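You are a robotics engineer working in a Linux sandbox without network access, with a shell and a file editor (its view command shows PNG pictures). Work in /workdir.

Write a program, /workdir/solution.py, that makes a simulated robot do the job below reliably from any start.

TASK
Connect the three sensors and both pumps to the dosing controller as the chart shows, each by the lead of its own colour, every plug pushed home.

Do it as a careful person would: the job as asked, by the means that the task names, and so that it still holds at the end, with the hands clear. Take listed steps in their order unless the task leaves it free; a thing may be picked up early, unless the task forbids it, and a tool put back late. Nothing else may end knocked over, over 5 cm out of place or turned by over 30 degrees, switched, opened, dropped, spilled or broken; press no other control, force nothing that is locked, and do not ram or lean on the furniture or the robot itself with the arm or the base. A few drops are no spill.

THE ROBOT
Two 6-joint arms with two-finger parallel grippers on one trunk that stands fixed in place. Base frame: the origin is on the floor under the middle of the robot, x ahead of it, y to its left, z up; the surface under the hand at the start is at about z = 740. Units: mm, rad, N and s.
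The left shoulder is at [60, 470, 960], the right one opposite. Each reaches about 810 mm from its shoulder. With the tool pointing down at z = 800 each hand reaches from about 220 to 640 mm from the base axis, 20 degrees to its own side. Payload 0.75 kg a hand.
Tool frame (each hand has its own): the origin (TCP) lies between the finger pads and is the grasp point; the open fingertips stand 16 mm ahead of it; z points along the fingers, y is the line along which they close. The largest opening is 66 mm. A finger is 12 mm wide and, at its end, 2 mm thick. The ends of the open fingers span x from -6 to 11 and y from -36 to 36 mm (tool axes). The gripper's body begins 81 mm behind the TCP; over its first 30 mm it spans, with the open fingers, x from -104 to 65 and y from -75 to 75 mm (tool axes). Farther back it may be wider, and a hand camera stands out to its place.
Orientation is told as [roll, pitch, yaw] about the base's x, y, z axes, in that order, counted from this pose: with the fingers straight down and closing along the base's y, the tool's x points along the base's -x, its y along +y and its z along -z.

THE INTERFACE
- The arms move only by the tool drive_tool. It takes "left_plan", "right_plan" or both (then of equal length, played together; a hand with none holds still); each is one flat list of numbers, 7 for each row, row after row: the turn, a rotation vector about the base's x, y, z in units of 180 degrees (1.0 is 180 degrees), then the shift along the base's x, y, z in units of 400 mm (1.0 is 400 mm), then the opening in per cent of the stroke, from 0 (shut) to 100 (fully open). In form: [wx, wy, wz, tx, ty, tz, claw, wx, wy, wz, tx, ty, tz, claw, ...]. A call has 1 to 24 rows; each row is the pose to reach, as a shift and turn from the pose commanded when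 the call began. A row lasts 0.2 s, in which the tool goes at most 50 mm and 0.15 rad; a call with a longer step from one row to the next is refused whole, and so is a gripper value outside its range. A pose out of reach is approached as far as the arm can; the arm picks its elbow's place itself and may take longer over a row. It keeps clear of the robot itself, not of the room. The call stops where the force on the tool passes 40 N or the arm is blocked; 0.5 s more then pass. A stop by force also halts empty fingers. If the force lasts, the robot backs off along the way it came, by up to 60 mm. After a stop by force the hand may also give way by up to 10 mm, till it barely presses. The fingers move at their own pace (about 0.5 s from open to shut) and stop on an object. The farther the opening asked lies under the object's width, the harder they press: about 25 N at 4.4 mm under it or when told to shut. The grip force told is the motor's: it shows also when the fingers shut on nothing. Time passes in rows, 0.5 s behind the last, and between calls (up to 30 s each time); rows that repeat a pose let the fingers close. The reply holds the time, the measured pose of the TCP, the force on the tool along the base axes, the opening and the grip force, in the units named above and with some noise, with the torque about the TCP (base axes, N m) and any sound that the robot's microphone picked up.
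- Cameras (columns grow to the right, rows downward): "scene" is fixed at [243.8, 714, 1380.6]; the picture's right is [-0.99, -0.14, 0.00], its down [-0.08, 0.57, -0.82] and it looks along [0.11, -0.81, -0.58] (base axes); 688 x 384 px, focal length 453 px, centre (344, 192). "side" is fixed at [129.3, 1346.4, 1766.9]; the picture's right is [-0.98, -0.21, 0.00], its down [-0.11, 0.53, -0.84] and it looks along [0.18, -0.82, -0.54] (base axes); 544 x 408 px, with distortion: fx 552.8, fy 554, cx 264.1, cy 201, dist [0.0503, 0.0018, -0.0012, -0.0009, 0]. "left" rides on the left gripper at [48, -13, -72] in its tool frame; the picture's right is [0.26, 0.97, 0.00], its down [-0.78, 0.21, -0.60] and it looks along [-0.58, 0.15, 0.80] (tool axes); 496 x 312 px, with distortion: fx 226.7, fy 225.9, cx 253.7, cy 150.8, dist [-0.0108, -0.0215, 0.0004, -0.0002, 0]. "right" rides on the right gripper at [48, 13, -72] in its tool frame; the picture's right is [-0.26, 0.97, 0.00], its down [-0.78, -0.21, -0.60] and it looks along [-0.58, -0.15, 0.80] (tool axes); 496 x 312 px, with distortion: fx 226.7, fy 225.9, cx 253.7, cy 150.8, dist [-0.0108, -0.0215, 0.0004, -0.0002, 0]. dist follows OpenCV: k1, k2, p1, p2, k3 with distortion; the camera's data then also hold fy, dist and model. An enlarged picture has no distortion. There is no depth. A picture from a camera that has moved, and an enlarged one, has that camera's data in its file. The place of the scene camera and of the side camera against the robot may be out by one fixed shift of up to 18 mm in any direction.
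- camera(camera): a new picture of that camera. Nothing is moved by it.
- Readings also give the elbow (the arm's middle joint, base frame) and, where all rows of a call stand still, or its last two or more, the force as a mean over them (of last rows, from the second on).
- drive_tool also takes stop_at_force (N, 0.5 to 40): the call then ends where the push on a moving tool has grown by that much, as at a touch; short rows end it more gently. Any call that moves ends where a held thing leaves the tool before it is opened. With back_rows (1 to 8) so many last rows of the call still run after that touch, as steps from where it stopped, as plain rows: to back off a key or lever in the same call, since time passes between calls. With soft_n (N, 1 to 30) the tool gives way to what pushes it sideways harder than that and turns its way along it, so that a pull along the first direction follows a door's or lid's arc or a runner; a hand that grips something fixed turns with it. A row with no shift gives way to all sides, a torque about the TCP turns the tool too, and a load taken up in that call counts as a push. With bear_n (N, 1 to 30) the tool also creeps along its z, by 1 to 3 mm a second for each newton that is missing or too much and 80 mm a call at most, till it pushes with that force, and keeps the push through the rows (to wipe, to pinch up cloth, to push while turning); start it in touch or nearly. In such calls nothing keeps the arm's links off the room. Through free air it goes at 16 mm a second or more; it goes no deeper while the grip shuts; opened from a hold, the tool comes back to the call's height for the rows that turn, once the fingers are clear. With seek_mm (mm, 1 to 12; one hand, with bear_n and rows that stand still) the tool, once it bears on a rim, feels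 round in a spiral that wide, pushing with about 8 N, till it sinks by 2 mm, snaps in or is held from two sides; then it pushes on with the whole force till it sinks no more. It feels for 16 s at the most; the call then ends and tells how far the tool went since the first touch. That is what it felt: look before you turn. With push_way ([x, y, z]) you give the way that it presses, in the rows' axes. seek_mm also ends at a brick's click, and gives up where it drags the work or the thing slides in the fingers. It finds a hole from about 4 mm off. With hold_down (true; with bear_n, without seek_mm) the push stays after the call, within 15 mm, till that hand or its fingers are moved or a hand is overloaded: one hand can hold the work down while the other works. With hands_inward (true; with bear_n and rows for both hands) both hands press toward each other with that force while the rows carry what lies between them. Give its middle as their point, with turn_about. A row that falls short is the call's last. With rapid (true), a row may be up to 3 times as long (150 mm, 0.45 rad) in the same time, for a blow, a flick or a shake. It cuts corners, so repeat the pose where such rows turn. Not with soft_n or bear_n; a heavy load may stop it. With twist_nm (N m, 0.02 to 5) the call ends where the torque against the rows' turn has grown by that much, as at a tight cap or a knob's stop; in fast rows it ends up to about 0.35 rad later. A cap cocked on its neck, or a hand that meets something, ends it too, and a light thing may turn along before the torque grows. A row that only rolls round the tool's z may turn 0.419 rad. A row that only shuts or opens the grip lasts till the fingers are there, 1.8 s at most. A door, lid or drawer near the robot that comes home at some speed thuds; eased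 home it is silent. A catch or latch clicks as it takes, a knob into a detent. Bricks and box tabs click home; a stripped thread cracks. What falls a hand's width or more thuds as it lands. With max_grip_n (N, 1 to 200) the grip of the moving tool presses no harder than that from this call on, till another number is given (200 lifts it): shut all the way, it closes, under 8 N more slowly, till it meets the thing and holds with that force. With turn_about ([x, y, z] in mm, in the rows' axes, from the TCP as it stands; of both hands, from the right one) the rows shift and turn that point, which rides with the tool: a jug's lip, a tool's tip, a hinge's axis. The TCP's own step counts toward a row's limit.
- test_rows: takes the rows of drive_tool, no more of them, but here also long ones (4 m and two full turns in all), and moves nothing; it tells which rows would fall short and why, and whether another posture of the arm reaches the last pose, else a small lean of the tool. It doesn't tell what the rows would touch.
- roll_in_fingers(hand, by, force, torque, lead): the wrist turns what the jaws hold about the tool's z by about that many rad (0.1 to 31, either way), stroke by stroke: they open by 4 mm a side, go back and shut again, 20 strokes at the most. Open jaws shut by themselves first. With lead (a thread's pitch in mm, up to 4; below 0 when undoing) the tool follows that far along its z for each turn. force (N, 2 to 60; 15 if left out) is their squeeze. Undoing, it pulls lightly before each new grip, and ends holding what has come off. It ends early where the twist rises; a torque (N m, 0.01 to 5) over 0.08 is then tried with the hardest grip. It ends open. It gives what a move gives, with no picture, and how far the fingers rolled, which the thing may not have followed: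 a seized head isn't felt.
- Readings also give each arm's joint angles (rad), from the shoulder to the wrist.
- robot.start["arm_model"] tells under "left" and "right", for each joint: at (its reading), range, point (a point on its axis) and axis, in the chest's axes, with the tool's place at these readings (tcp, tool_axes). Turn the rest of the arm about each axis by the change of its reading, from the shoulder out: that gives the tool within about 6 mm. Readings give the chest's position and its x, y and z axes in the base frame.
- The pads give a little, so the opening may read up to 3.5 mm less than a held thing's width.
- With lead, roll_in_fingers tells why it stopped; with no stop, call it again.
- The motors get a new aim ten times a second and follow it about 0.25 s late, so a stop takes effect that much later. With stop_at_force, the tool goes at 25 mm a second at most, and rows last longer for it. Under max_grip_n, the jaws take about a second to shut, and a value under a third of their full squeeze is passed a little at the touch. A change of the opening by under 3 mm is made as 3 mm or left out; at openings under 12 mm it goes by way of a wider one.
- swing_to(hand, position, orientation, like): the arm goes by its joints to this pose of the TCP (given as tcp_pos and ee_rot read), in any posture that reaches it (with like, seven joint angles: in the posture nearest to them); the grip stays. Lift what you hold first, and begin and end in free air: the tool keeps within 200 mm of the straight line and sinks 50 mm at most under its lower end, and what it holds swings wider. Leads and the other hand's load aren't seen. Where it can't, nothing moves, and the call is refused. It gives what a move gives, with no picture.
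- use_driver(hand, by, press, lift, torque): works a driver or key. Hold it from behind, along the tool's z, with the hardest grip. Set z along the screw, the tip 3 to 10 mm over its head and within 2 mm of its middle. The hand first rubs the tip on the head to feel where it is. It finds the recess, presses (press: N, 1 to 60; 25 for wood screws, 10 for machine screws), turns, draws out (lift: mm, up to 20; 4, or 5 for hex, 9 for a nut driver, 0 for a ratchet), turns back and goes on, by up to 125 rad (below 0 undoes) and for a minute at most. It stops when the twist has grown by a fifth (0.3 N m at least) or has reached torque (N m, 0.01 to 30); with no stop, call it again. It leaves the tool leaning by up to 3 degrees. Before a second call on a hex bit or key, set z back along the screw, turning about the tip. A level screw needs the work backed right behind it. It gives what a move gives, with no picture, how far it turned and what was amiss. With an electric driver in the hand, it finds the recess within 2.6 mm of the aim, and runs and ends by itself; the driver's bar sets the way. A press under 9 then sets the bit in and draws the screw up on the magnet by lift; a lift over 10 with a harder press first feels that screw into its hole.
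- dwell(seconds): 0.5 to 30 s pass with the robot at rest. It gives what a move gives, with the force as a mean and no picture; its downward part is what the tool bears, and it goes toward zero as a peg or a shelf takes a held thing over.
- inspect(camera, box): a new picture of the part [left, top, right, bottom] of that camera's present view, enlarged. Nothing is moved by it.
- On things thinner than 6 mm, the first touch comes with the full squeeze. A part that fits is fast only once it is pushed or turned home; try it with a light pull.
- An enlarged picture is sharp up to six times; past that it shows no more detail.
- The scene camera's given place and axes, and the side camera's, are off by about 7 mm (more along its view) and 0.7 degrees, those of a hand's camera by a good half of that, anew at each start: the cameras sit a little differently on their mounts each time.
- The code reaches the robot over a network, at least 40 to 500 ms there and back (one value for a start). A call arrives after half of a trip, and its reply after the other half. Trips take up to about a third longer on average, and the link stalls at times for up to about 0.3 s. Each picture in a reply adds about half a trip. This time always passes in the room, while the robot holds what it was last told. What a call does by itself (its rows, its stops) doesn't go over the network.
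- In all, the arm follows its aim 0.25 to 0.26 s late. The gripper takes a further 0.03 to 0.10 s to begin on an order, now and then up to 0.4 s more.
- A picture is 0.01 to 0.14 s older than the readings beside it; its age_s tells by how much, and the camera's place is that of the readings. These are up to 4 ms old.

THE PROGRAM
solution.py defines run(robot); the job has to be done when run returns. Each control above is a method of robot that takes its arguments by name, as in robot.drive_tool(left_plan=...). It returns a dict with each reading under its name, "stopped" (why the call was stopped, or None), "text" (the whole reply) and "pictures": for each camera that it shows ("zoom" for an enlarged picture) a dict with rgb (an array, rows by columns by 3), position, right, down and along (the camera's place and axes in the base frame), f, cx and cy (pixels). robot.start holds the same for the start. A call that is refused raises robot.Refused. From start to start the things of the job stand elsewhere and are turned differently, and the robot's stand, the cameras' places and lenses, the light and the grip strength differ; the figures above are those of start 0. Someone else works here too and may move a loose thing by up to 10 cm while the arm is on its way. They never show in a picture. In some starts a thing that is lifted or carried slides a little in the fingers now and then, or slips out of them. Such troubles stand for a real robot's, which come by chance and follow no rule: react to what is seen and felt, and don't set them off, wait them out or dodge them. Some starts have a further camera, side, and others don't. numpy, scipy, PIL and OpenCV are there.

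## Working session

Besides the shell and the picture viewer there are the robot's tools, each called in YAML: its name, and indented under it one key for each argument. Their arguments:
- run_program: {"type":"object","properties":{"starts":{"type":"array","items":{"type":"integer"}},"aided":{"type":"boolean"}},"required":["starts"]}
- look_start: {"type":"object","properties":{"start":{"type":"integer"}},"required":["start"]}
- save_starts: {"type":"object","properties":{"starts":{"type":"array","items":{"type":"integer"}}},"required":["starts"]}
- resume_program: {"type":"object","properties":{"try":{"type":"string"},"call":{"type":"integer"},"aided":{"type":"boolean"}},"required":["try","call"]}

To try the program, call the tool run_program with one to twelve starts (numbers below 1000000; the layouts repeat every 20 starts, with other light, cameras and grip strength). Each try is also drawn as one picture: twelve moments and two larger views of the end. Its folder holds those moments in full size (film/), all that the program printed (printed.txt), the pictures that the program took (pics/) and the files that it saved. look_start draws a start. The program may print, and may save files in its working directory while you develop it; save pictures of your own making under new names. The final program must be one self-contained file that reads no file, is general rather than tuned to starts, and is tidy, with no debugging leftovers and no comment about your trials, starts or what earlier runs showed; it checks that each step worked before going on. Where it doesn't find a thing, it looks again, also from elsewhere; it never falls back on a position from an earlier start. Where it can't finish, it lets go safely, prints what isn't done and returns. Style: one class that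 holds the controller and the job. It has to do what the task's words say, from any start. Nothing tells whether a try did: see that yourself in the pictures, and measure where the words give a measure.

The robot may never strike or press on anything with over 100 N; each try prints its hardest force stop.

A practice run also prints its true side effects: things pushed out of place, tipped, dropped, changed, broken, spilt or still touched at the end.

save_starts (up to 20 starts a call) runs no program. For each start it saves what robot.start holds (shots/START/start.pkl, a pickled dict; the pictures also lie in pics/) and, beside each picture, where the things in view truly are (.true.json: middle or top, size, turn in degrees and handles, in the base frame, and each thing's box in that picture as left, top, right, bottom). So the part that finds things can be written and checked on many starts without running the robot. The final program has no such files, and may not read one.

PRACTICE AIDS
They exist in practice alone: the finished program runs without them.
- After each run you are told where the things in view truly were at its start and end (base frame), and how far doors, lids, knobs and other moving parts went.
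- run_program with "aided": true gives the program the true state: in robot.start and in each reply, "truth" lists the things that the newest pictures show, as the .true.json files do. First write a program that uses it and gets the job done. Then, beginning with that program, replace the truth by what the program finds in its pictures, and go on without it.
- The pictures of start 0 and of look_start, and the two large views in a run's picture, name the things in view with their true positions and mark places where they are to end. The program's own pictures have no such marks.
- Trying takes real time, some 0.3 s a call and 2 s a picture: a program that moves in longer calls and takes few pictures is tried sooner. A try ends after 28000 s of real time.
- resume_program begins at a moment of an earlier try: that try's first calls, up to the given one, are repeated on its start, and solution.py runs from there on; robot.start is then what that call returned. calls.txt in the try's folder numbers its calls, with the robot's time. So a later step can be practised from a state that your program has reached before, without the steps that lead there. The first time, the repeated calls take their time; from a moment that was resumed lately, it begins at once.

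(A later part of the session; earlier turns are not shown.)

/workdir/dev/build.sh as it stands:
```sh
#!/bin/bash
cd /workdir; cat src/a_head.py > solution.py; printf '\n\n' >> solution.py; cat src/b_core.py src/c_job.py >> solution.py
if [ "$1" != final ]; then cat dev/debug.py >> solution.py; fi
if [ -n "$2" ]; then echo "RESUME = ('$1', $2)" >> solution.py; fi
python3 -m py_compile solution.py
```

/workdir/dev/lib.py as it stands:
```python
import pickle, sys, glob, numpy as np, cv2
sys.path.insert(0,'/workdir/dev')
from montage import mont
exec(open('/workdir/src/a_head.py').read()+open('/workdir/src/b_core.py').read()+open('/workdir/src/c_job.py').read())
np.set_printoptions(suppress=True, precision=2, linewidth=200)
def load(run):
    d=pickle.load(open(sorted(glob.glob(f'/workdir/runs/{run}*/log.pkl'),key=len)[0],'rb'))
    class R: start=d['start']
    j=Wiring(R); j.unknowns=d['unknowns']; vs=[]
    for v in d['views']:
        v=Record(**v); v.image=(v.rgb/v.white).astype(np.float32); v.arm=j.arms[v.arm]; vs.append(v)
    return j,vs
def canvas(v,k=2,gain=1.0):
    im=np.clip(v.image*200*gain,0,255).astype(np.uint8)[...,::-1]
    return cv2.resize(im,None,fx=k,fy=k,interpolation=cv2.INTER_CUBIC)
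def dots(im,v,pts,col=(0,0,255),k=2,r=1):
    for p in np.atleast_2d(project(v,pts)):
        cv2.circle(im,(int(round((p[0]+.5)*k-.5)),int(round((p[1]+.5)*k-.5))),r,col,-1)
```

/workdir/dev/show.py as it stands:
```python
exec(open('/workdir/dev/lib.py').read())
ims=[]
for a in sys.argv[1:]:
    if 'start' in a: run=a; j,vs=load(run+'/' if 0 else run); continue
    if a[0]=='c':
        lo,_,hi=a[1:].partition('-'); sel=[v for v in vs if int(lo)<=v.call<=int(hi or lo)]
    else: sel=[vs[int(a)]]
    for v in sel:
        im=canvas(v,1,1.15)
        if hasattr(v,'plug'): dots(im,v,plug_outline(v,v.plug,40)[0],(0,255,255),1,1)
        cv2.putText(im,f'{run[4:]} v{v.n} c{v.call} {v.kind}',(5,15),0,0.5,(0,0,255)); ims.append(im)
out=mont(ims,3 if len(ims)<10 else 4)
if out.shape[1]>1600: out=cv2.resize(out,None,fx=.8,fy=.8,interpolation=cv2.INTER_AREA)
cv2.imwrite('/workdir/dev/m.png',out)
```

```bash
cd /workdir; python3 dev/sum.py 018 | sed 's/the force on the tool passed its limi[^]]*//g' | cut -c1-900; grep -n -E 'HOME.*pud|AGAIN|INSERT|PLAN' runs/018_start17/dbg.txt | cut -c1-150; awk '/ANEW/{p=1} p' runs/018_start17/dbg.txt | cut -c1-170 | head -60
```

```text
===== 018_start17

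CHECK c1 t588.6 bld=0.1 yed=-0.3 grd=-0.1 blc=3.9 [AGAIN c9 blc 3.9] P4+ blc=-0.1 yec=-0.1 grc=-0.3 puc=-0.4 rec=1.2 [AGAIN c34 rec 1.2] P4- rec=0.9 pud=2.2 [AGAIN c53 pud 2.2] [!40N] P5- pud=1.7 [AGAIN c70 pud 1.7 ANEW] [SHED c78] [!40N] P9- [SHED c98] [!40N] P9- [!40N] P10- [SHED c134] [!40N] P9- [!40N] P10- [SHED c170] [XX c172 t803.8 insert: the plug does not go in] [LAY c173 pud] gap=-0.1
c182 pud r (385,-162 h8 c0.0) l0 t22 $0.9 [!40N] P10- [SHED c212] [!40N] P11- [!40N] P11- [SHED c251] P11- [!40N] P10+ gap=1.2 gap=1.1 [AGAIN c293 pud 1.1] [!40N] P6- gap=1.3 [AGAIN c311 pud 1.3 ANEW] [! c319 t987.5 ['heard: pop']] [SHED c319] P10- [SHED c340] P10+
CHECK c362 t1047.4 red=-0.1 pud=0.0 rec=0.7 puc=0.2 grc=-0.2 yec=-0.4 blc=0.1 grd=-0.0 yed=-0.2 bld=0.2
END plugged 10 setbacks {'red': 1} calls 384 t 1072.7 wall 985 cpu 9
14: AGAIN c9 blc 3.9 
47: AGAIN c34 rec 1.2 
69: HOME v12 pud 2.2 q0.92 ring 19 [-2.2  0.3 -0.1] [ 0.1  0.4 -1. ]
70: AGAIN c53 pud 2.2 
90: HOME v14 pud 1.7 q0.91 ring 20 [-1.7  0.3 -0.2] [-1.5  0.1 -1.2]
91: AGAIN c70 pud 1.7 ANEW
103: INSERT c80 pud roll 0
227:PLAN c182 t820.3 pud right pu(385,-162,747 h8 q1.00 c0.0*) lean 0 tilt 22 cost 0.9
238: INSERT c193 pud roll 0
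353: HOME v37 pud 1.2 q0.88 ring 22 [-1.5  0.  -0. ] [-1.9  0.5 -0.5]
356: HOME v38 pud 1.1 q0.84 ring 22 [-1.1  0.1 -0.3] [ 1.5  0.4 -0.2]
357: AGAIN c293 pud 1.1 
378: HOME v40 pud 1.3 q0.91 ring 22 [-1.3  0.1 -0.3] [-1.1  0.5 -0.7]
379: AGAIN c311 pud 1.3 ANEW
392: INSERT c321 pud roll 0
446: HOME v47 pud 0.0 q0.84 ring 22 [-0.   0.  -0.2] [-2.6  0.6 -1. ]
 AGAIN c70 pud 1.7 ANEW
    move right c71 t672.6 to [ 446.  -212.4  842.3] err [-1.  -0.6 -2.2] [0.1 0.1 0.1] F [3.0, 1.5, 5.0] 
  rings v15 {'pud': 22, 'red': 22} local [-0.1  0.3  0.3] [ 0. -0. -0.] row [484.8   7.3   0.7] -0.34
    move right c73 t673.8 to [ 452.7 -212.5  825.6] err [ 1.2  0.4 -0.6] [-0.1  0.1  0.1] F [-8.5, -6.7, 2.5] 
    move right c74 t674.9 to [ 457.9 -212.5  812.6] err [ 0.8 -0.6  0.4] [-0.1 -0.2 -0.2] F [-7.8, -5.8, 3.5] 
    move right c75 t676.1 to [ 461.3 -212.5  804.3] err [ 0.5  0.3 -0.6] [0.  0.  0.2] F [-8.7, -5.8, 3.4] 
    move right c76 t677.3 to [ 463.9 -212.5  797.8] err [ 0.  -0.3 -0.5] [0.1 0.1 0.2] F [-7.5, -6.7, 3.2] 
  jaws 0 -> 12.8 32.5
    move right c78 t681.0 to [ 445.9 -212.3  797.2] err [1.2 1.2 2.7] [ 0.1 -0.6 -0.3] F [9.8, 8.1, -5.8] 
 SHED c78
    move right c79 t682.4 to [ 410.9 -212.1  817.2] err [0.7 1.7 2.5] [ 0.3 -0.3  0.1] F [9.0, 7.6, -5.9] 
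    move right c80 t685.7 to [ 372.4 -211.9  874.6] err [-1.5  0.7 -1.5] [ 1.   0.6 -0.2] F [-11.9, -6.9, 0.1] 
 INSERT c80 pud roll 0
    move right c81 t688.9 to [ 413.6 -212.2  827.8] err [1.3 3.7 2.8] [-0.3 -0.3  0.7] F [8.9, 8.9, -4.0] 
  rings v16 {'rec': 18} local [ 0.1 -0.1  0.1] [-0. -0. -0.] row [484.8   7.3   0.7] -0.35
    move right c83 t690.8 to [ 429.6 -212.3  800.8] err [-0.4 -2.3 -1.6] [ 0.2 -0.1 -0.1] F [-6.5, -5.2, 4.4] 
    move right c84 t691.8 to [ 438.6 -212.4  798.1] err [-0.   0.5 -0.9] [ 0.1 -0.1 -0.3] F [-9.6, -6.7, 2.4] 
    move right c85 t692.9 to [ 447.6 -212.5  798.1] err [-0.2  0.1 -1. ] [-0.1  0.1 -0.1] F [-10.0, -6.7, 2.3] 
  rings v17 {'pud': 19} local [ 0.3 -0.1  0.4] [-0. -0. -0.] row [484.8   7.3   0.7] -0.35
  held v17 q0.72 n1 change [-1.2 -0.2  0.7] [-0.1  1.1 -0.3]
    move right c87 t694.1 to [ 453.7 -212.3  796.9] err [ 0.1 -0.5 -0.1] [ 0.1  0.4 -0.2] F [-9.0, -6.2, 4.1] 
  push from [-2.5 -0.6 -0. ] aim [0.  0.3]
   press c88 f0 want [3.5 0.  0.3] tip [ 2.9 -0.1  0.5] F [-9.5, -4.8, 5.3]
   press c89 f6g want [5.9 0.  0.3] tip [3.9 0.3 0.3] F [-15.3, -7.0, 5.3]
   press c90 f10g want [6.9 0.  0.3] tip [ 5.6 -0.2  0.3] F [-19.5, -9.2, 4.5]
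   press c91 f17g want [7.1 0.  0.3] tip [6.5 0.1 0.1] F [-25.2, -10.3, 4.9]
   press c92 f21g want [8.  0.  0.3] tip [7.8 0.2 0. ] F [-23.0, -6.8, 4.8]
   press c93 f21g want [9.3 0.  0.3] tip [8.1 0.2 0. ] F [-26.4, -8.1, 5.6]
   press c94 f25g want [9.6 0.  0.3] tip [8.9 0.1 0.1] F [-33.3, -11.0, 5.9]
   press c95 f29g want [10.4  0.   0.3] tip [9.  0.2 0. ] F [-36.5, -11.8, 7.4]
  !! c96 t705.4 ['stopped in row 2 (right hand): the force on the tool passed its limit at 40 N (the readings are from after the stop); the commanded pose is now the meas
   press c96 f33g want [10.5  0.   0.3] tip [ 8.5  0.2 -0. ] F [-2.5, -1.3, 5.8]
  PUSH False
    move right c98 t708.0 to [ 446.2 -212.1  796.6] err [-0.2 -2.7 -2.8] [-0.5  0.5  0.1] F [9.8, 7.0, -6.7] 
 SHED c98
    move right c99 t709.5 to [ 411.2 -212.1  816.7] err [0.6 0.9 1.4] [ 0.1 -0.4  0. ] F [9.2, 7.0, -6.5] 
    move right c100 t712.8 to [ 371.5 -211.8  873.6] err [0.2 3.5 0.8] [ 1.4  0.1 -0.1] F [-13.1, -7.9, 0.4] 
    move right c101 t716.0 to [ 414.3 -212.1  826.7] err [-1.4  0.9  0.9] [-0.2 -0.5  0.3] F [8.1, 8.7, -4.6] 
  rings v18 {'rec': 16, 'pud': 10} local [ 0. -0.  0.] [ 0. -0. -0.] row [484.8   7.3   0.7] -0.35
    move right c103 t717.6 to [ 430.5 -212.2  800. ] err [ 2.7 -0.1  0.1] [ 0.1 -0.1 -0.6] F [-8.2, -6.2, 3.6] 
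    move right c104 t718.7 to [ 439.5 -212.3  797.3] err [-0.3  0.2 -0.9] [-0.2  0.1  0.8] F [-6.5, -5.7, 2.4] 
    move right c105 t719.7 to [ 448.5 -212.4  797.3] err [-0.6 -0.1  0. ] [0.  0.1 0. ] F [-8.9, -7.0, 2.9] 
  rings v19 {'pud': 21} local [0.2 0.2 0.2] [ 0. -0.  0.] row [484.8   7.3   0.7] -0.35
  held v19 q0.79 n1 change [ 0.1  0.  -0.2] [-0.3 -0.3 -0.5]
    move right c107 t720.9 to [ 453.8 -212.7  797.3] err [-0.1 -1.3 -0.5] [0.  0.4 0. ] F [-8.9, -6.5, 2.4] 
  push from [-2.7 -1.3 -0.4] aim [0.  0.3]
   press c108 f0 want [3.5 0.  0.3] tip [2.5 0.5 0.2] F [-12.3, -8.7, 4.6]
   press c109 f6g want [5.5 0.  0.3] tip [4.7 0.3 0. ] F [-17.1, -8.1, 4.9]
   press c110 f13g want [6.2 0.  0.3] tip [5.7 0.5 0.1] F [-21.6, -8.5, 4.2]
   press c111 f17g want [7.2 0.  0.3] tip [ 6.8  0.5 -0.1] F [-27.0, -11.0, 5.5]
   press c112 f17g want [8.3 0.  0.3] tip [ 8.   0.3 -0.2] F [-26.6, -11.7, 4.8]
   press c113 f17g want [9.5 0.  0.3] tip [ 8.3  0.3 -0.2] F [-26.1, -10.5, 5.8]
   press c114 f21g want [9.8 0.  0.3] tip [ 8.7  0.3 -0.2] F [-28.2, -8.3, 5.8]
   press c115 f25g want [10.2  0.   0.3] tip [ 9.   0.3 -0.3] F [-33.7, -12.2, 8.3]
  !! c116 t732.2 ['stopped in row 3 (right hand): the force on the tool passed its limit at 40 N (the readings are from after the stop); the commanded pose is now the mea
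   press c116 f29g want [10.5  0.   0.3] tip [ 8.4  0.3 -0.3] F [-1.6, 0.0, 3.9]
  PUSH False
    move right c118 t734.9 to [ 446.3 -212.3  796.9] err [-0.1 -1.3 -3.6] [-0.5  0.2  0.5] F [9.7, 7.7, -4.6] 
    move right c119 t735.9 to [ 439.3 -211.8  798. ] err [ 0.4 -0.2 -0.1] [-0.1 -0.1 -0.1] F [8.6, 6.6, -6.3] 
    move right c120 t736.9 to [ 448.3 -211.8  798. ] err [-0.9  1.3  1.5] [ 0.2  0.  -0.4] F [-8.7, -6.1, 2.6] 
```

```bash
cd /workdir; python3 dev/show.py 018_start17 12 15 16 17 18 c172-200 37 c360-370; ls runs/018_start17/film | head -20
```

```text
00_587s.png
01_618s.png
02_651s.png
03_686s.png
04_722s.png
05_762s.png
06_847s.png
07_892s.png
08_939s.png
09_989s.png
10_1043s.png
11_1073s.png
```

View /workdir/dev/m.png

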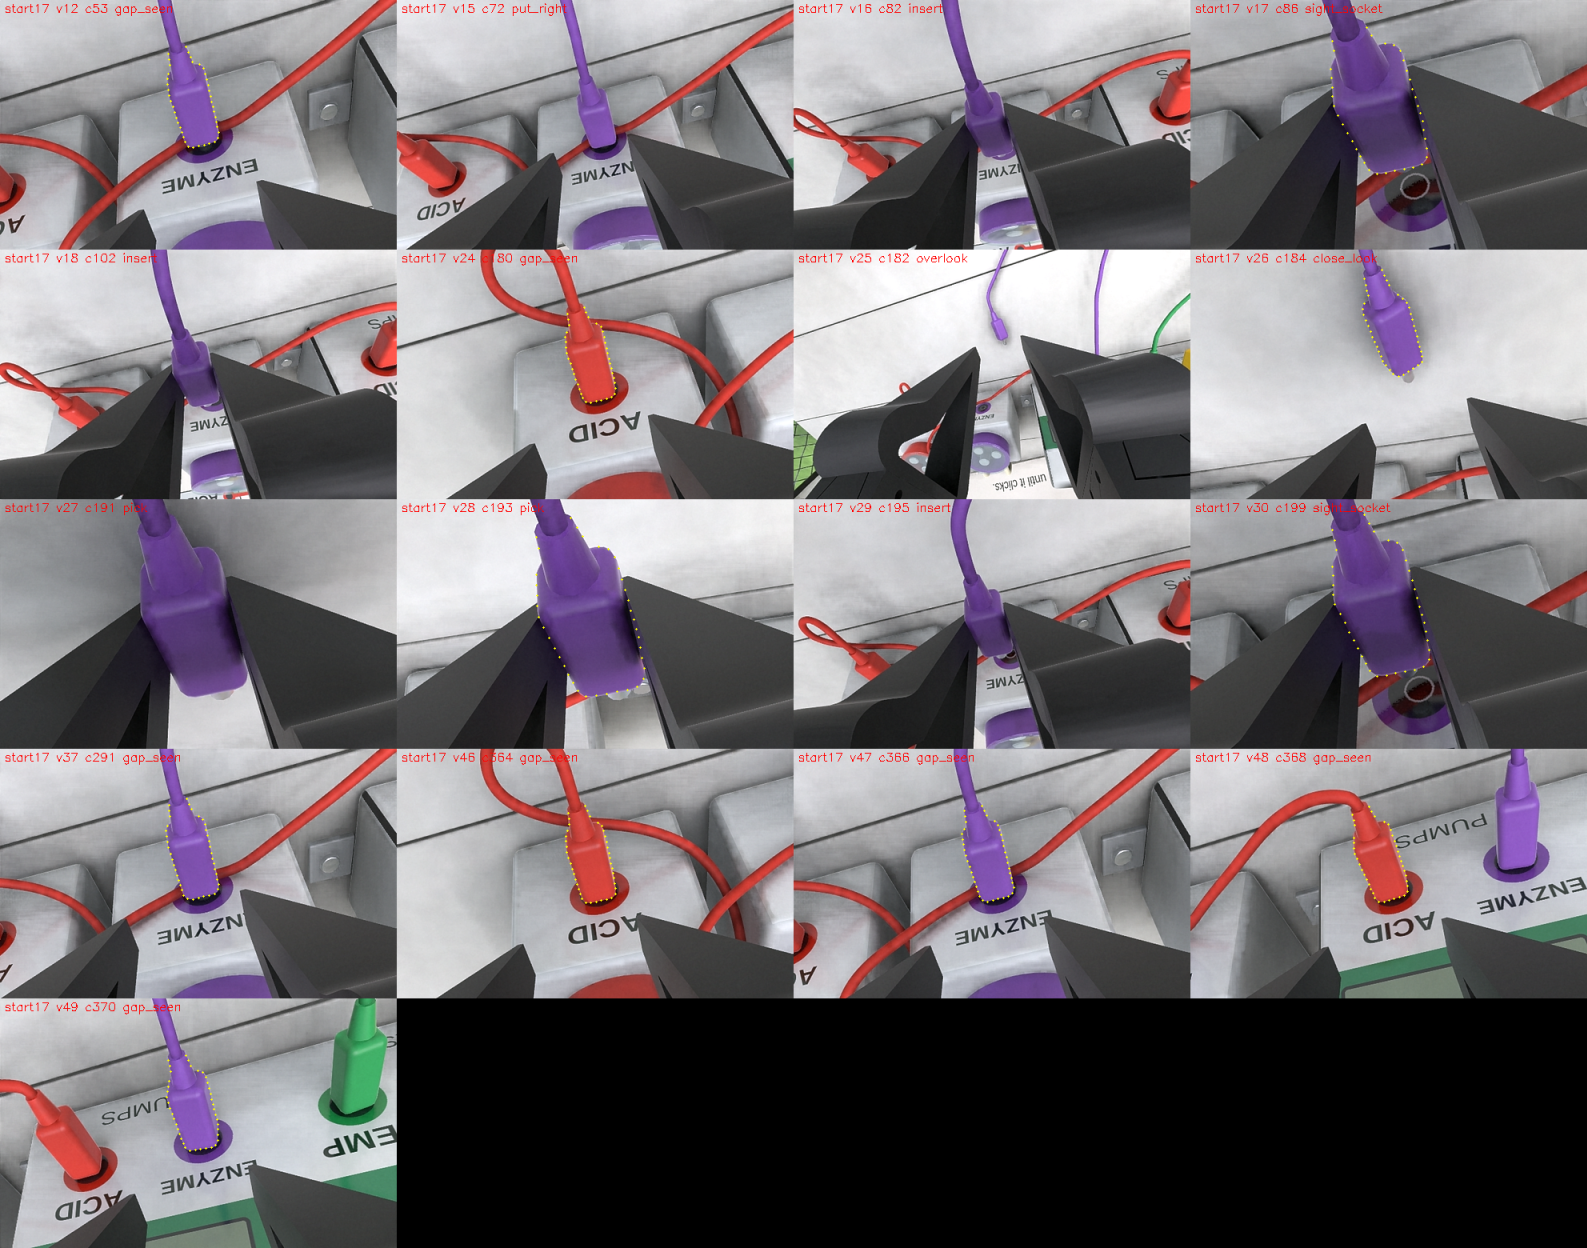

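View /workdir/runs/018_start17/film.png

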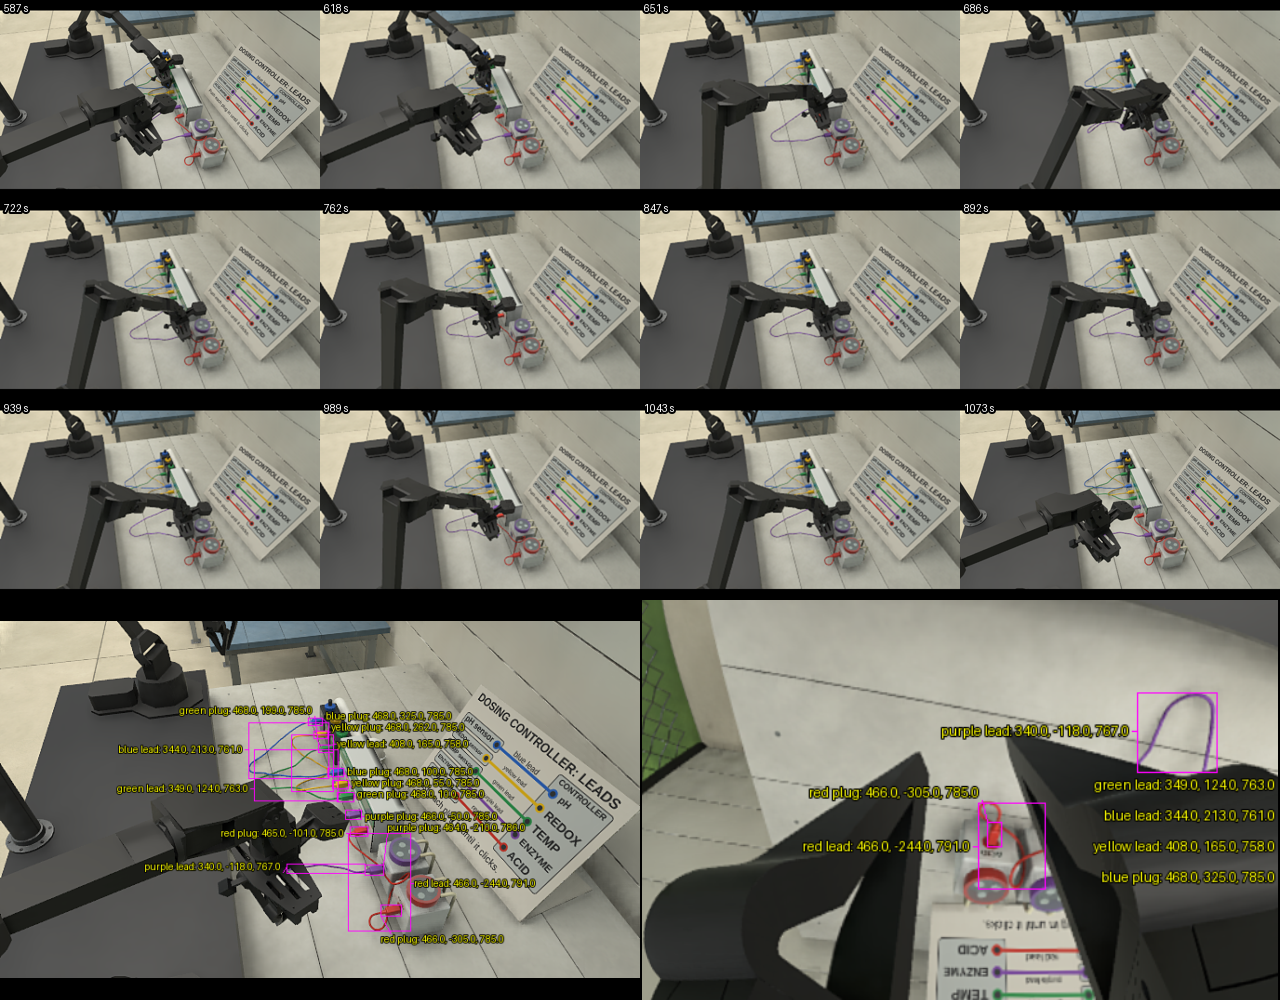

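```bash
cd /workdir; dev/build.sh dev
```

```text
(no output)
```

run_program:
  starts: [18,19,37,27,35,20,21,26,31,33,30,36]

```text
start 18: the program ran to its end; ended at 488 s after 389 calls; force stops 0; side effects: none; picture: runs/019_start18/film.png
truly, at the start (base frame, mm): blue lead middle [372.0, 262.0, 744.0]; blue plug middle [294.0, 147.0, 747.0], turned -151.0 degrees; blue plug middle [330.0, 129.0, 747.0], turned -112.0 degrees; yellow lead middle [312.0, 145.0, 745.0]; yellow plug middle [303.0, 7.0, 747.0], turned 103.0 degrees; yellow plug middle [343.0, 12.0, 747.0], turned 86.0 degrees; green lead middle [407.0, 140.0, 743.0]; green plug middle [413.0, 0.0, 747.0], turned -5.0 degrees; green plug middle [452.0, 8.0, 747.0], turned -91.0 degrees; purple lead middle [278.0, -309.0, 743.0]; purple plug middle [317.0, -177.0, 747.0], turned -57.0 degrees; purple plug middle [353.0, -194.0, 747.0], turned -48.0 degrees; red lead middle [508.0, -331.0, 743.0]; red plug middle [467.0, -212.0, 747.0], turned 160.0 degrees; red plug middle [502.0, -191.0, 747.0], turned 97.0 degrees
truly, at the end (base frame, mm): blue lead middle [394.0, 162.0, 762.0]; blue plug middle [518.0, 50.0, 785.0], turned 89.0 degrees; blue plug middle [518.0, 275.0, 785.0], turned 160.0 degrees; yellow lead middle [424.0, 158.0, 767.0]; yellow plug middle [518.0, 5.0, 785.0], turned 90.0 degrees; yellow plug middle [518.0, 212.0, 785.0], turned 90.0 degrees; green lead middle [412.0, 55.0, 765.0]; green plug middle [518.0, -40.0, 785.0], turned 90.0 degrees; green plug middle [517.0, 149.0, 785.0], turned -27.0 degrees; purple lead middle [388.0, -174.0, 760.0]; purple plug middle [515.0, -100.0, 785.0], turned 86.0 degrees; purple plug middle [516.0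, -260.0, 785.0], turned -157.0 degrees; red lead middle [393.0, -241.0, 763.0]; red plug middle [516.0, -150.0, 785.0], turned 22.0 degrees; red plug middle [515.0, -355.0, 786.0], turned -165.0 degrees
all ten plugs are home

start 19: the program ran to its end; ended at 643 s after 519 calls; force stops 3, the hardest at 40 N; side effects: none; picture: runs/019_start19/film.png
truly, at the start (base frame, mm): blue lead middle [303.0, 308.0, 743.0]; blue plug middle [282.0, 170.0, 747.0], turned -117.0 degrees; blue plug middle [322.0, 170.0, 747.0], turned -88.0 degrees; yellow lead middle [405.0, 217.0, 743.0]; yellow plug middle [355.0, 96.0, 747.0], turned -82.0 degrees; yellow plug middle [389.0, 76.0, 747.0], turned 74.0 degrees; green lead middle [458.0, 312.0, 743.0]; green plug middle [438.0, 174.0, 747.0], turned -102.0 degrees; green plug middle [478.0, 174.0, 747.0], turned -83.0 degrees; purple lead middle [416.0, -8.0, 743.0]; purple plug middle [459.0, 96.0, 747.0], turned 25.0 degrees; purple plug middle [499.0, 98.0, 747.0], turned 17.0 degrees; red lead middle [497.0, -107.0, 743.0]; red plug middle [460.0, 25.0, 747.0], turned 168.0 degrees; red plug middle [500.0, 31.0, 747.0], turned -134.0 degrees
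truly, at the end (base frame, mm): blue lead middle [394.0, 267.0, 762.0]; blue plug middle [518.0, 150.0, 785.0], turned -45.0 degrees; blue plug middle [518.0, 375.0, 785.0], turned -90.0 degrees; yellow lead middle [402.0, 212.0, 765.0]; yellow plug middle [518.0, 105.0, 785.0], turned -71.0 degrees; yellow plug middle [518.0, 312.0, 785.0], turned -85.0 degrees; green lead middle [407.0, 112.0, 770.0]; green plug middle [518.0, 60.0, 785.0], turned 93.0 degrees; green plug middle [518.0, 249.0, 785.0], turned 115.0 degrees; purple lead middle [461.0, -110.0, 765.0]; purple plug middle [516.0, 0.0, 785.0], turned -91.0 degrees; purple plug middle [516.0, -160.0, 785.0], turned 76.0 degrees; red lead middle [431.0, -167.0, 768.0]; red plug middle [516.0, -50.0, 785.0], turned 88.0 degrees; red plug middle [516.0, -255.0, 785.0], turned 162.0 degrees
all ten plugs are home

start 37: the program ran to its end; ended at 679 s after 418 calls; force stops 0; side effects: none; picture: runs/019_start37/film.png
truly, at the start (base frame, mm): blue lead middle [236.0, 158.0, 743.0]; blue plug middle [204.0, 23.0, 747.0], turned -122.0 degrees; blue plug middle [244.0, 19.0, 747.0], turned -93.0 degrees; yellow lead middle [401.0, 144.0, 744.0]; yellow plug middle [295.0, 49.0, 747.0], turned 99.0 degrees; yellow plug middle [329.0, 29.0, 747.0], turned -166.0 degrees; green lead middle [423.0, 183.0, 744.0]; green plug middle [400.0, 44.0, 747.0], turned -87.0 degrees; green plug middle [442.0, 45.0, 747.0], turned 123.0 degrees; purple lead middle [359.0, -301.0, 743.0]; purple plug middle [296.0, -179.0, 747.0], turned -14.0 degrees; purple plug middle [334.0, -166.0, 747.0], turned -5.0 degrees; red lead middle [460.0, -173.0, 780.0]; red plug middle [393.0, -74.0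, 747.0], turned 17.0 degrees; red plug middle [426.0, -52.0, 747.0], turned 63.0 degrees
truly, at the end (base frame, mm): blue lead middle [344.0, 213.0, 762.0]; blue plug middle [468.0, 100.0, 785.0], turned -79.0 degrees; blue plug middle [468.0, 325.0, 785.0], turned -90.0 degrees; yellow lead middle [400.0, 179.0, 762.0]; yellow plug middle [468.0, 55.0, 785.0], turned -173.0 degrees; yellow plug middle [468.0, 262.0, 785.0], turned 95.0 degrees; green lead middle [411.0, 128.0, 763.0]; green plug middle [468.0, 10.0, 785.0], turned 91.0 degrees; green plug middle [468.0, 199.0, 785.0], turned 91.0 degrees; purple lead middle [337.0, -134.0, 761.0]; purple plug middle [466.0, -50.0, 785.0], turned 94.0 degrees; purple plug middle [466.0, -210.0, 785.0], turned -142.0 degrees; red lead middle [445.0, -237.0, 770.0]; red plug middle [466.0, -100.0, 786.0], turned -157.0 degrees; red plug middle [466.0, -305.0, 784.0], turned -10.0 degrees
all ten plugs are home

start 27: the program ran to its end; ended at 627 s after 406 calls; force stops 0; side effects: none; picture: runs/019_start27/film.png
truly, at the start (base frame, mm): blue lead middle [292.0, 282.0, 743.0]; blue plug middle [254.0, 148.0, 747.0], turned -172.0 degrees; blue plug middle [294.0, 142.0, 747.0], turned 95.0 degrees; yellow lead middle [285.0, 147.0, 747.0]; yellow plug middle [292.0, 9.0, 747.0], turned 123.0 degrees; yellow plug middle [331.0, 17.0, 747.0], turned 96.0 degrees; green lead middle [418.0, 181.0, 743.0]; green plug middle [416.0, 41.0, 747.0], turned -95.0 degrees; green plug middle [456.0, 46.0, 747.0], turned -76.0 degrees; purple lead middle [274.0, -261.0, 743.0]; purple plug middle [316.0, -130.0, 747.0], turned -58.0 degrees; purple plug middle [352.0, -148.0, 747.0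], turned -50.0 degrees; red lead middle [367.0, -245.0, 743.0]; red plug middle [420.0, -118.0, 747.0], turned -124.0 degrees; red plug middle [455.0, -139.0, 747.0], turned -131.0 degrees
truly, at the end (base frame, mm): blue lead middle [395.0, 216.0, 763.0]; blue plug middle [518.0, 100.0, 785.0], turned -145.0 degrees; blue plug middle [518.0, 325.0, 785.0], turned -60.0 degrees; yellow lead middle [390.0, 161.0, 763.0]; yellow plug middle [518.0, 55.0, 785.0], turned 93.0 degrees; yellow plug middle [518.0, 262.0, 785.0], turned 170.0 degrees; green lead middle [390.0, 103.0, 769.0]; green plug middle [518.0, 10.0, 785.0], turned 90.0 degrees; green plug middle [518.0, 199.0, 785.0], turned 148.0 degrees; purple lead middle [388.0, -128.0, 762.0]; purple plug middle [516.0, -50.0, 785.0], turned 94.0 degrees; purple plug middle [516.0, -210.0, 785.0], turned -113.0 degrees; red lead middle [391.0, -204.0, 760.0]; red plug middle [515.0, -101.0, 785.0], turned -26.0 degrees; red plug middle [516.0, -305.0, 785.0], turned -121.0 degrees
connect: the cord can't be gripped
connect: the cord can't be gripped
connect: the plug can't be made out between the fingers
all ten plugs are home

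start 35: the program ran to its end; ended at 646 s after 383 calls; force stops 1, the hardest at 40 N; side effects: none; picture: runs/019_start35/film.png
truly, at the start (base frame, mm): blue lead middle [342.0, 59.0, 746.0]; blue plug middle [252.0, -43.0, 747.0], turned -131.0 degrees; blue plug middle [284.0, -66.0, 747.0], turned 62.0 degrees; yellow lead middle [298.0, 180.0, 743.0]; yellow plug middle [301.0, 41.0, 747.0], turned -166.0 degrees; yellow plug middle [341.0, 48.0, 747.0], turned -51.0 degrees; green lead middle [498.0, 176.0, 743.0]; green plug middle [447.0, 57.0, 747.0], turned -108.0 degrees; green plug middle [480.0, 35.0, 747.0], turned 88.0 degrees; purple lead middle [354.0, -258.0, 743.0]; purple plug middle [330.0, -123.0, 747.0], turned -31.0 degrees; purple plug middle [370.0, -122.0, 747.0], turned -22.0 degrees; red lead middle [415.0, -168.0, 743.0]; red plug middle [384.0, -32.0, 747.0], turned 94.0 degrees; red plug middle [424.0, -35.0, 747.0], turned 71.0 degrees
truly, at the end (base frame, mm): blue lead middle [412.0, 200.0, 771.0]; blue plug middle [518.0, 100.0, 785.0], turned -21.0 degrees; blue plug middle [518.0, 325.0, 785.0], turned 110.0 degrees; yellow lead middle [391.0, 163.0, 762.0]; yellow plug middle [518.0, 55.0, 785.0], turned 90.0 degrees; yellow plug middle [518.0, 262.0, 785.0], turned 131.0 degrees; green lead middle [399.0, 113.0, 766.0]; green plug middle [518.0, 11.0, 785.0], turned 90.0 degrees; green plug middle [518.0, 199.0, 785.0], turned 92.0 degrees; purple lead middle [387.0, -132.0, 763.0]; purple plug middle [516.0, -50.0, 785.0], turned 95.0 degrees; purple plug middle [516.0, -210.0, 785.0], turned -158.0 degrees; red lead middle [451.0, -231.0, 767.0]; red plug middle [516.0, -100.0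, 785.0], turned -178.0 degrees; red plug middle [516.0, -305.0, 785.0], turned -139.0 degrees
all ten plugs are home

start 20: the program ran to its end; ended at 48 s after 44 calls; force stops 0; side effects: none; picture: runs/019_start20/film.png
truly, at the start (base frame, mm): blue lead middle [322.0, 122.0, 744.0]; blue plug middle [255.0, -3.0, 747.0], turned 136.0 degrees; blue plug middle [294.0, -11.0, 747.0], turned -164.0 degrees; yellow lead middle [344.0, 140.0, 745.0]; yellow plug middle [347.0, 0.0, 747.0], turned -61.0 degrees; yellow plug middle [385.0, 8.0, 747.0], turned -67.0 degrees; green lead middle [400.0, 179.0, 745.0]; green plug middle [438.0, 44.0, 747.0], turned 14.0 degrees; green plug middle [477.0, 61.0, 747.0], turned 26.0 degrees; purple lead middle [377.0, -227.0, 743.0]; purple plug middle [314.0, -103.0, 747.0], turned 117.0 degrees; purple plug middle [353.0, -94.0, 747.0], turned -50.0 degrees; red lead middle [438.0, -288.0, 744.0]; red plug middle [439.0, -151.0, 747.0], turned -129.0 degrees; red plug middle [478.0, -156.0, 747.0], turned 177.0 degrees
truly, at the end (base frame, mm): blue lead middle [322.0, 122.0, 744.0]; blue plug middle [255.0, -3.0, 747.0], turned 136.0 degrees; blue plug middle [294.0, -11.0, 747.0], turned -164.0 degrees; yellow lead middle [344.0, 140.0, 745.0]; yellow plug middle [347.0, 0.0, 747.0], turned -61.0 degrees; yellow plug middle [385.0, 8.0, 747.0], turned -67.0 degrees; green lead middle [400.0, 179.0, 745.0]; green plug middle [438.0, 44.0, 747.0], turned 14.0 degrees; green plug middle [477.0, 61.0, 747.0], turned 26.0 degrees; purple lead middle [377.0, -227.0, 743.0]; purple plug middle [314.0, -103.0, 747.0], turned 117.0 degrees; purple plug middle [353.0, -94.0, 747.0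], turned -50.0 degrees; red lead middle [438.0, -288.0, 744.0]; red plug middle [439.0, -151.0, 747.0], turned -129.0 degrees; red plug middle [478.0, -156.0, 747.0], turned 177.0 degrees
prepare: the sockets were not found
prepare: the sockets were not found
prepare: the sockets were not found
not done: the blue lead is not home in the pH sensor
not done: the yellow lead is not home in the REDOX sensor
not done: the green lead is not home in the TEMP sensor
not done: the blue lead is not home in the controller
not done: the yellow lead is not home in the controller
not done: the green lead is not home in the controller
not done: the purple lead is not home in the controller
not done: the red lead is not home in the controller
not done: the purple lead is not home in the ENZYME pump
not done: the red lead is not home in the ACID pump

start 21: the program ran to its end; ended at 662 s after 458 calls; force stops 5, the hardest at 40 N; side effects: none; picture: runs/019_start21/film.png
truly, at the start (base frame, mm): blue lead middle [354.0, 343.0, 743.0]; blue plug middle [305.0, 212.0, 747.0], turned -129.0 degrees; blue plug middle [344.0, 204.0, 747.0], turned -100.0 degrees; yellow lead middle [459.0, 349.0, 743.0]; yellow plug middle [392.0, 227.0, 747.0], turned -96.0 degrees; yellow plug middle [429.0, 213.0, 747.0], turned -82.0 degrees; green lead middle [561.0, 267.0, 779.0]; green plug middle [499.0, 163.0, 747.0], turned 172.0 degrees; green plug middle [532.0, 140.0, 747.0], turned 122.0 degrees; purple lead middle [350.0, -136.0, 744.0]; purple plug middle [368.0, -1.0, 747.0], turned 17.0 degrees; purple plug middle [407.0, -10.0, 747.0], turned -120.0 degrees; red lead middle [396.0, -31.0, 743.0]; red plug middle [420.0, 105.0, 747.0], turned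 69.0 degrees; red plug middle [457.0, 90.0, 747.0], turned -105.0 degrees
truly, at the end (base frame, mm): blue lead middle [443.0, 313.0, 764.0]; blue plug middle [568.0, 200.0, 785.0], turned -21.0 degrees; blue plug middle [568.0, 425.0, 785.0], turned -19.0 degrees; yellow lead middle [444.0, 260.0, 764.0]; yellow plug middle [568.0, 155.0, 785.0], turned 88.0 degrees; yellow plug middle [568.0, 362.0, 785.0], turned 32.0 degrees; green lead middle [447.0, 231.0, 761.0]; green plug middle [568.0, 110.0, 785.0], turned 90.0 degrees; green plug middle [567.0, 299.0, 785.0], turned 93.0 degrees; purple lead middle [443.0, -56.0, 760.0]; purple plug middle [566.0, 50.0, 785.0], turned -94.0 degrees; purple plug middle [566.0, -110.0, 785.0], turned 95.0 degrees; red lead middle [483.0, -121.0, 772.0]; red plug middle [565.0, 1.0, 785.0], turned -94.0 degrees; red plug middle [565.0, -205.0, 785.0], turned 109.0 degrees
all ten plugs are home

start 26: the program ran to its end; ended at 503 s after 388 calls; force stops 0; side effects: none; picture: runs/019_start26/film.png
truly, at the start (base frame, mm): blue lead middle [441.0, 344.0, 743.0]; blue plug middle [412.0, 207.0, 747.0], turned -120.0 degrees; blue plug middle [452.0, 205.0, 747.0], turned -82.0 degrees; yellow lead middle [289.0, 237.0, 743.0]; yellow plug middle [318.0, 101.0, 747.0], turned -55.0 degrees; yellow plug middle [356.0, 115.0, 747.0], turned -41.0 degrees; green lead middle [469.0, 187.0, 743.0]; green plug middle [450.0, 56.0, 747.0], turned -117.0 degrees; green plug middle [489.0, 46.0, 747.0], turned 23.0 degrees; purple lead middle [268.0, -187.0, 743.0]; purple plug middle [335.0, -69.0, 747.0], turned -123.0 degrees; purple plug middle [367.0, -91.0, 747.0], turned 52.0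 degrees; red lead middle [313.0, -100.0, 744.0]; red plug middle [362.0, 25.0, 747.0], turned -86.0 degrees; red plug middle [401.0, 10.0, 747.0], turned 61.0 degrees
truly, at the end (base frame, mm): blue lead middle [409.0, 263.0, 762.0]; blue plug middle [517.0, 150.0, 785.0], turned -174.0 degrees; blue plug middle [518.0, 375.0, 785.0], turned -89.0 degrees; yellow lead middle [392.0, 216.0, 763.0]; yellow plug middle [518.0, 105.0, 785.0], turned 62.0 degrees; yellow plug middle [518.0, 312.0, 785.0], turned -3.0 degrees; green lead middle [443.0, 210.0, 769.0]; green plug middle [518.0, 60.0, 785.0], turned 90.0 degrees; green plug middle [518.0, 249.0, 785.0], turned 121.0 degrees; purple lead middle [388.0, -75.0, 761.0]; purple plug middle [516.0, 0.0, 785.0], turned 90.0 degrees; purple plug middle [516.0, -160.0, 785.0], turned 73.0 degrees; red lead middle [391.0, -151.0, 763.0]; red plug middle [515.0, -50.0, 785.0], turned 93.0 degrees; red plug middle [516.0, -255.0, 785.0], turned 106.0 degrees
all ten plugs are home

start 31: the program ran to its end; ended at 607 s after 427 calls; force stops 1, the hardest at 40 N; side effects: none; picture: runs/019_start31/film.png
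truly, at the start (base frame, mm): blue lead middle [277.0, 37.0, 743.0]; blue plug middle [247.0, -99.0, 747.0], turned -121.0 degrees; blue plug middle [287.0, -102.0, 747.0], turned -92.0 degrees; yellow lead middle [400.0, 38.0, 744.0]; yellow plug middle [337.0, -83.0, 747.0], turned 82.0 degrees; yellow plug middle [375.0, -96.0, 747.0], turned 44.0 degrees; green lead middle [377.0, 130.0, 743.0]; green plug middle [366.0, -9.0, 747.0], turned 95.0 degrees; green plug middle [406.0, -7.0, 747.0], turned -85.0 degrees; purple lead middle [290.0, -321.0, 743.0]; purple plug middle [249.0, -190.0, 747.0], turned -23.0 degrees; purple plug middle [288.0, -183.0, 747.0], turned -15.0 degrees; red lead middle [429.0, -363.0, 743.0]; red plug middle [400.0, -234.0, 747.0], turned 114.0 degrees; red plug middle [439.0, -224.0, 747.0], turned 92.0 degrees
truly, at the end (base frame, mm): blue lead middle [354.0, 102.0, 760.0]; blue plug middle [468.0, 0.0, 785.0], turned -90.0 degrees; blue plug middle [468.0, 225.0, 785.0], turned -58.0 degrees; yellow lead middle [389.0, 79.0, 773.0]; yellow plug middle [468.0, -45.0, 785.0], turned 90.0 degrees; yellow plug middle [468.0, 162.0, 785.0], turned 37.0 degrees; green lead middle [353.0, 34.0, 769.0]; green plug middle [468.0, -90.0, 785.0], turned 90.0 degrees; green plug middle [468.0, 99.0, 785.0], turned -122.0 degrees; purple lead middle [339.0, -240.0, 759.0]; purple plug middle [465.0, -150.0, 786.0], turned -153.0 degrees; purple plug middle [466.0, -310.0, 785.0], turned -92.0 degrees; red lead middle [350.0, -278.0, 761.0]; red plug middle [466.0, -200.0, 785.0], turned -73.0 degrees; red plug middle [466.0, -405.0, 785.0], turned -90.0 degrees
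connect: the arm did not get there
put back: the arm did not get there
release: the arm did not get there
connect: something is in the way of the fingers
connect: stopped in row 3 (right hand): the force on the tool passed its limit at 40 N (the readings are from after the stop); the commanded pose is now the measured one
all ten plugs are home

start 33: the program ran to its end; ended at 575 s after 426 calls; force stops 0; side effects: none; picture: runs/019_start33/film.png
truly, at the start (base frame, mm): blue lead middle [217.0, 21.0, 744.0]; blue plug middle [185.0, -118.0, 747.0], turned 48.0 degrees; blue plug middle [225.0, -114.0, 747.0], turned -49.0 degrees; yellow lead middle [249.0, 47.0, 743.0]; yellow plug middle [302.0, -79.0, 747.0], turned -56.0 degrees; yellow plug middle [338.0, -63.0, 747.0], turned 90.0 degrees; green lead middle [442.0, 146.0, 743.0]; green plug middle [390.0, 23.0, 747.0], turned -128.0 degrees; green plug middle [426.0, 5.0, 747.0], turned 83.0 degrees; purple lead middle [355.0, -374.0, 744.0]; purple plug middle [292.0, -253.0, 747.0], turned -69.0 degrees; purple plug middle [328.0, -238.0, 747.0], turned 154.0 degrees; red lead middle [363.0, -259.0, 744.0]; red plug middle [398.0, -125.0, 747.0], turned -4.0 degrees; red plug middle [435.0, -142.0, 747.0], turned -108.0 degrees
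truly, at the end (base frame, mm): blue lead middle [350.0, 104.0, 772.0]; blue plug middle [468.0, 0.0, 785.0], turned 85.0 degrees; blue plug middle [468.0, 225.0, 785.0], turned 38.0 degrees; yellow lead middle [369.0, 94.0, 769.0]; yellow plug middle [468.0, -45.0, 785.0], turned -90.0 degrees; yellow plug middle [468.0, 162.0, 785.0], turned -129.0 degrees; green lead middle [406.0, 2.0, 760.0]; green plug middle [468.0, -90.0, 785.0], turned 90.0 degrees; green plug middle [468.0, 99.0, 785.0], turned 90.0 degrees; purple lead middle [337.0, -234.0, 761.0]; purple plug middle [465.0, -150.0, 785.0], turned -171.0 degrees; purple plug middle [466.0, -310.0, 785.0], turned -90.0 degrees; red lead middle [346.0, -316.0, 761.0]; red plug middle [466.0, -200.0, 785.0], turned -124.0 degrees; red plug middle [466.0, -405.0, 785.0], turned -98.0 degrees
connect: the plug can't be made out between the fingers
all ten plugs are home

start 30: the program ran to its end; ended at 674 s after 371 calls; force stops 0; side effects: none; picture: runs/019_start30/film.png
truly, at the start (base frame, mm): blue lead middle [303.0, 260.0, 743.0]; blue plug middle [246.0, 132.0, 747.0], turned 100.0 degrees; blue plug middle [279.0, 123.0, 747.0], turned -104.0 degrees; yellow lead middle [318.0, 164.0, 744.0]; yellow plug middle [321.0, 21.0, 747.0], turned 134.0 degrees; yellow plug middle [361.0, 36.0, 747.0], turned -50.0 degrees; green lead middle [491.0, 244.0, 743.0]; green plug middle [434.0, 124.0, 747.0], turned -123.0 degrees; green plug middle [468.0, 104.0, 747.0], turned 84.0 degrees; purple lead middle [270.0, -246.0, 743.0]; purple plug middle [325.0, -120.0, 747.0], turned -61.0 degrees; purple plug middle [359.0, -141.0, 747.0], turned -55.0 degrees; red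 lead middle [500.0, -148.0, 743.0]; red plug middle [450.0, -33.0, 747.0], turned 177.0 degrees; red plug middle [482.0, -10.0, 747.0], turned 103.0 degrees
truly, at the end (base frame, mm): blue lead middle [404.0, 205.0, 765.0]; blue plug middle [518.0, 100.0, 785.0], turned -9.0 degrees; blue plug middle [518.0, 325.0, 785.0], turned -89.0 degrees; yellow lead middle [439.0, 180.0, 771.0]; yellow plug middle [518.0, 55.0, 785.0], turned 90.0 degrees; yellow plug middle [518.0, 262.0, 785.0], turned 77.0 degrees; green lead middle [444.0, 167.0, 766.0]; green plug middle [518.0, 10.0, 785.0], turned 90.0 degrees; green plug middle [518.0, 199.0, 785.0], turned 94.0 degrees; purple lead middle [387.0, -132.0, 762.0]; purple plug middle [515.0, -51.0, 785.0], turned 92.0 degrees; purple plug middle [515.0, -210.0, 786.0], turned 162.0 degrees; red lead middle [428.0, -216.0, 769.0]; red plug middle [516.0, -101.0, 785.0], turned 95.0 degrees; red plug middle [516.0, -305.0, 784.0], turned -15.0 degrees
all ten plugs are home

start 36: the program ran to its end; ended at 524 s after 394 calls; force stops 0; side effects: none; picture: runs/019_start36/film.png
truly, at the start (base frame, mm): blue lead middle [294.0, 245.0, 743.0]; blue plug middle [204.0, 138.0, 747.0], turned -148.0 degrees; blue plug middle [238.0, 117.0, 747.0], turned -119.0 degrees; yellow lead middle [369.0, 136.0, 743.0]; yellow plug middle [356.0, -2.0, 747.0], turned 101.0 degrees; yellow plug middle [396.0, 1.0, 747.0], turned 92.0 degrees; green lead middle [411.0, 275.0, 743.0]; green plug middle [383.0, 144.0, 747.0], turned 82.0 degrees; green plug middle [422.0, 133.0, 747.0], turned 93.0 degrees; purple lead middle [235.0, -115.0, 743.0]; purple plug middle [256.0, 21.0, 747.0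], turned -50.0 degrees; purple plug middle [294.0, 9.0, 747.0], turned -41.0 degrees; red lead middle [367.0, -286.0, 743.0]; red plug middle [407.0, -155.0, 747.0], turned -118.0 degrees; red plug middle [443.0, -172.0, 747.0], turned -125.0 degrees
truly, at the end (base frame, mm): blue lead middle [344.0, 211.0, 764.0]; blue plug middle [468.0, 100.0, 785.0], turned -30.0 degrees; blue plug middle [468.0, 325.0, 785.0], turned -88.0 degrees; yellow lead middle [354.0, 191.0, 759.0]; yellow plug middle [468.0, 55.0, 785.0], turned -1.0 degrees; yellow plug middle [468.0, 262.0, 785.0], turned 8.0 degrees; green lead middle [340.0, 96.0, 761.0]; green plug middle [468.0, 10.0, 785.0], turned 91.0 degrees; green plug middle [468.0, 199.0, 785.0], turned -76.0 degrees; purple lead middle [337.0, -131.0, 763.0]; purple plug middle [466.0, -50.0, 785.0], turned 98.0 degrees; purple plug middle [466.0, -210.0, 785.0], turned -68.0 degrees; red lead middle [342.0, -205.0, 760.0]; red plug middle [466.0, -100.0, 785.0], turned -16.0 degrees; red plug middle [466.0, -305.0, 785.0], turned 15.0 degrees
all ten plugs are home
```

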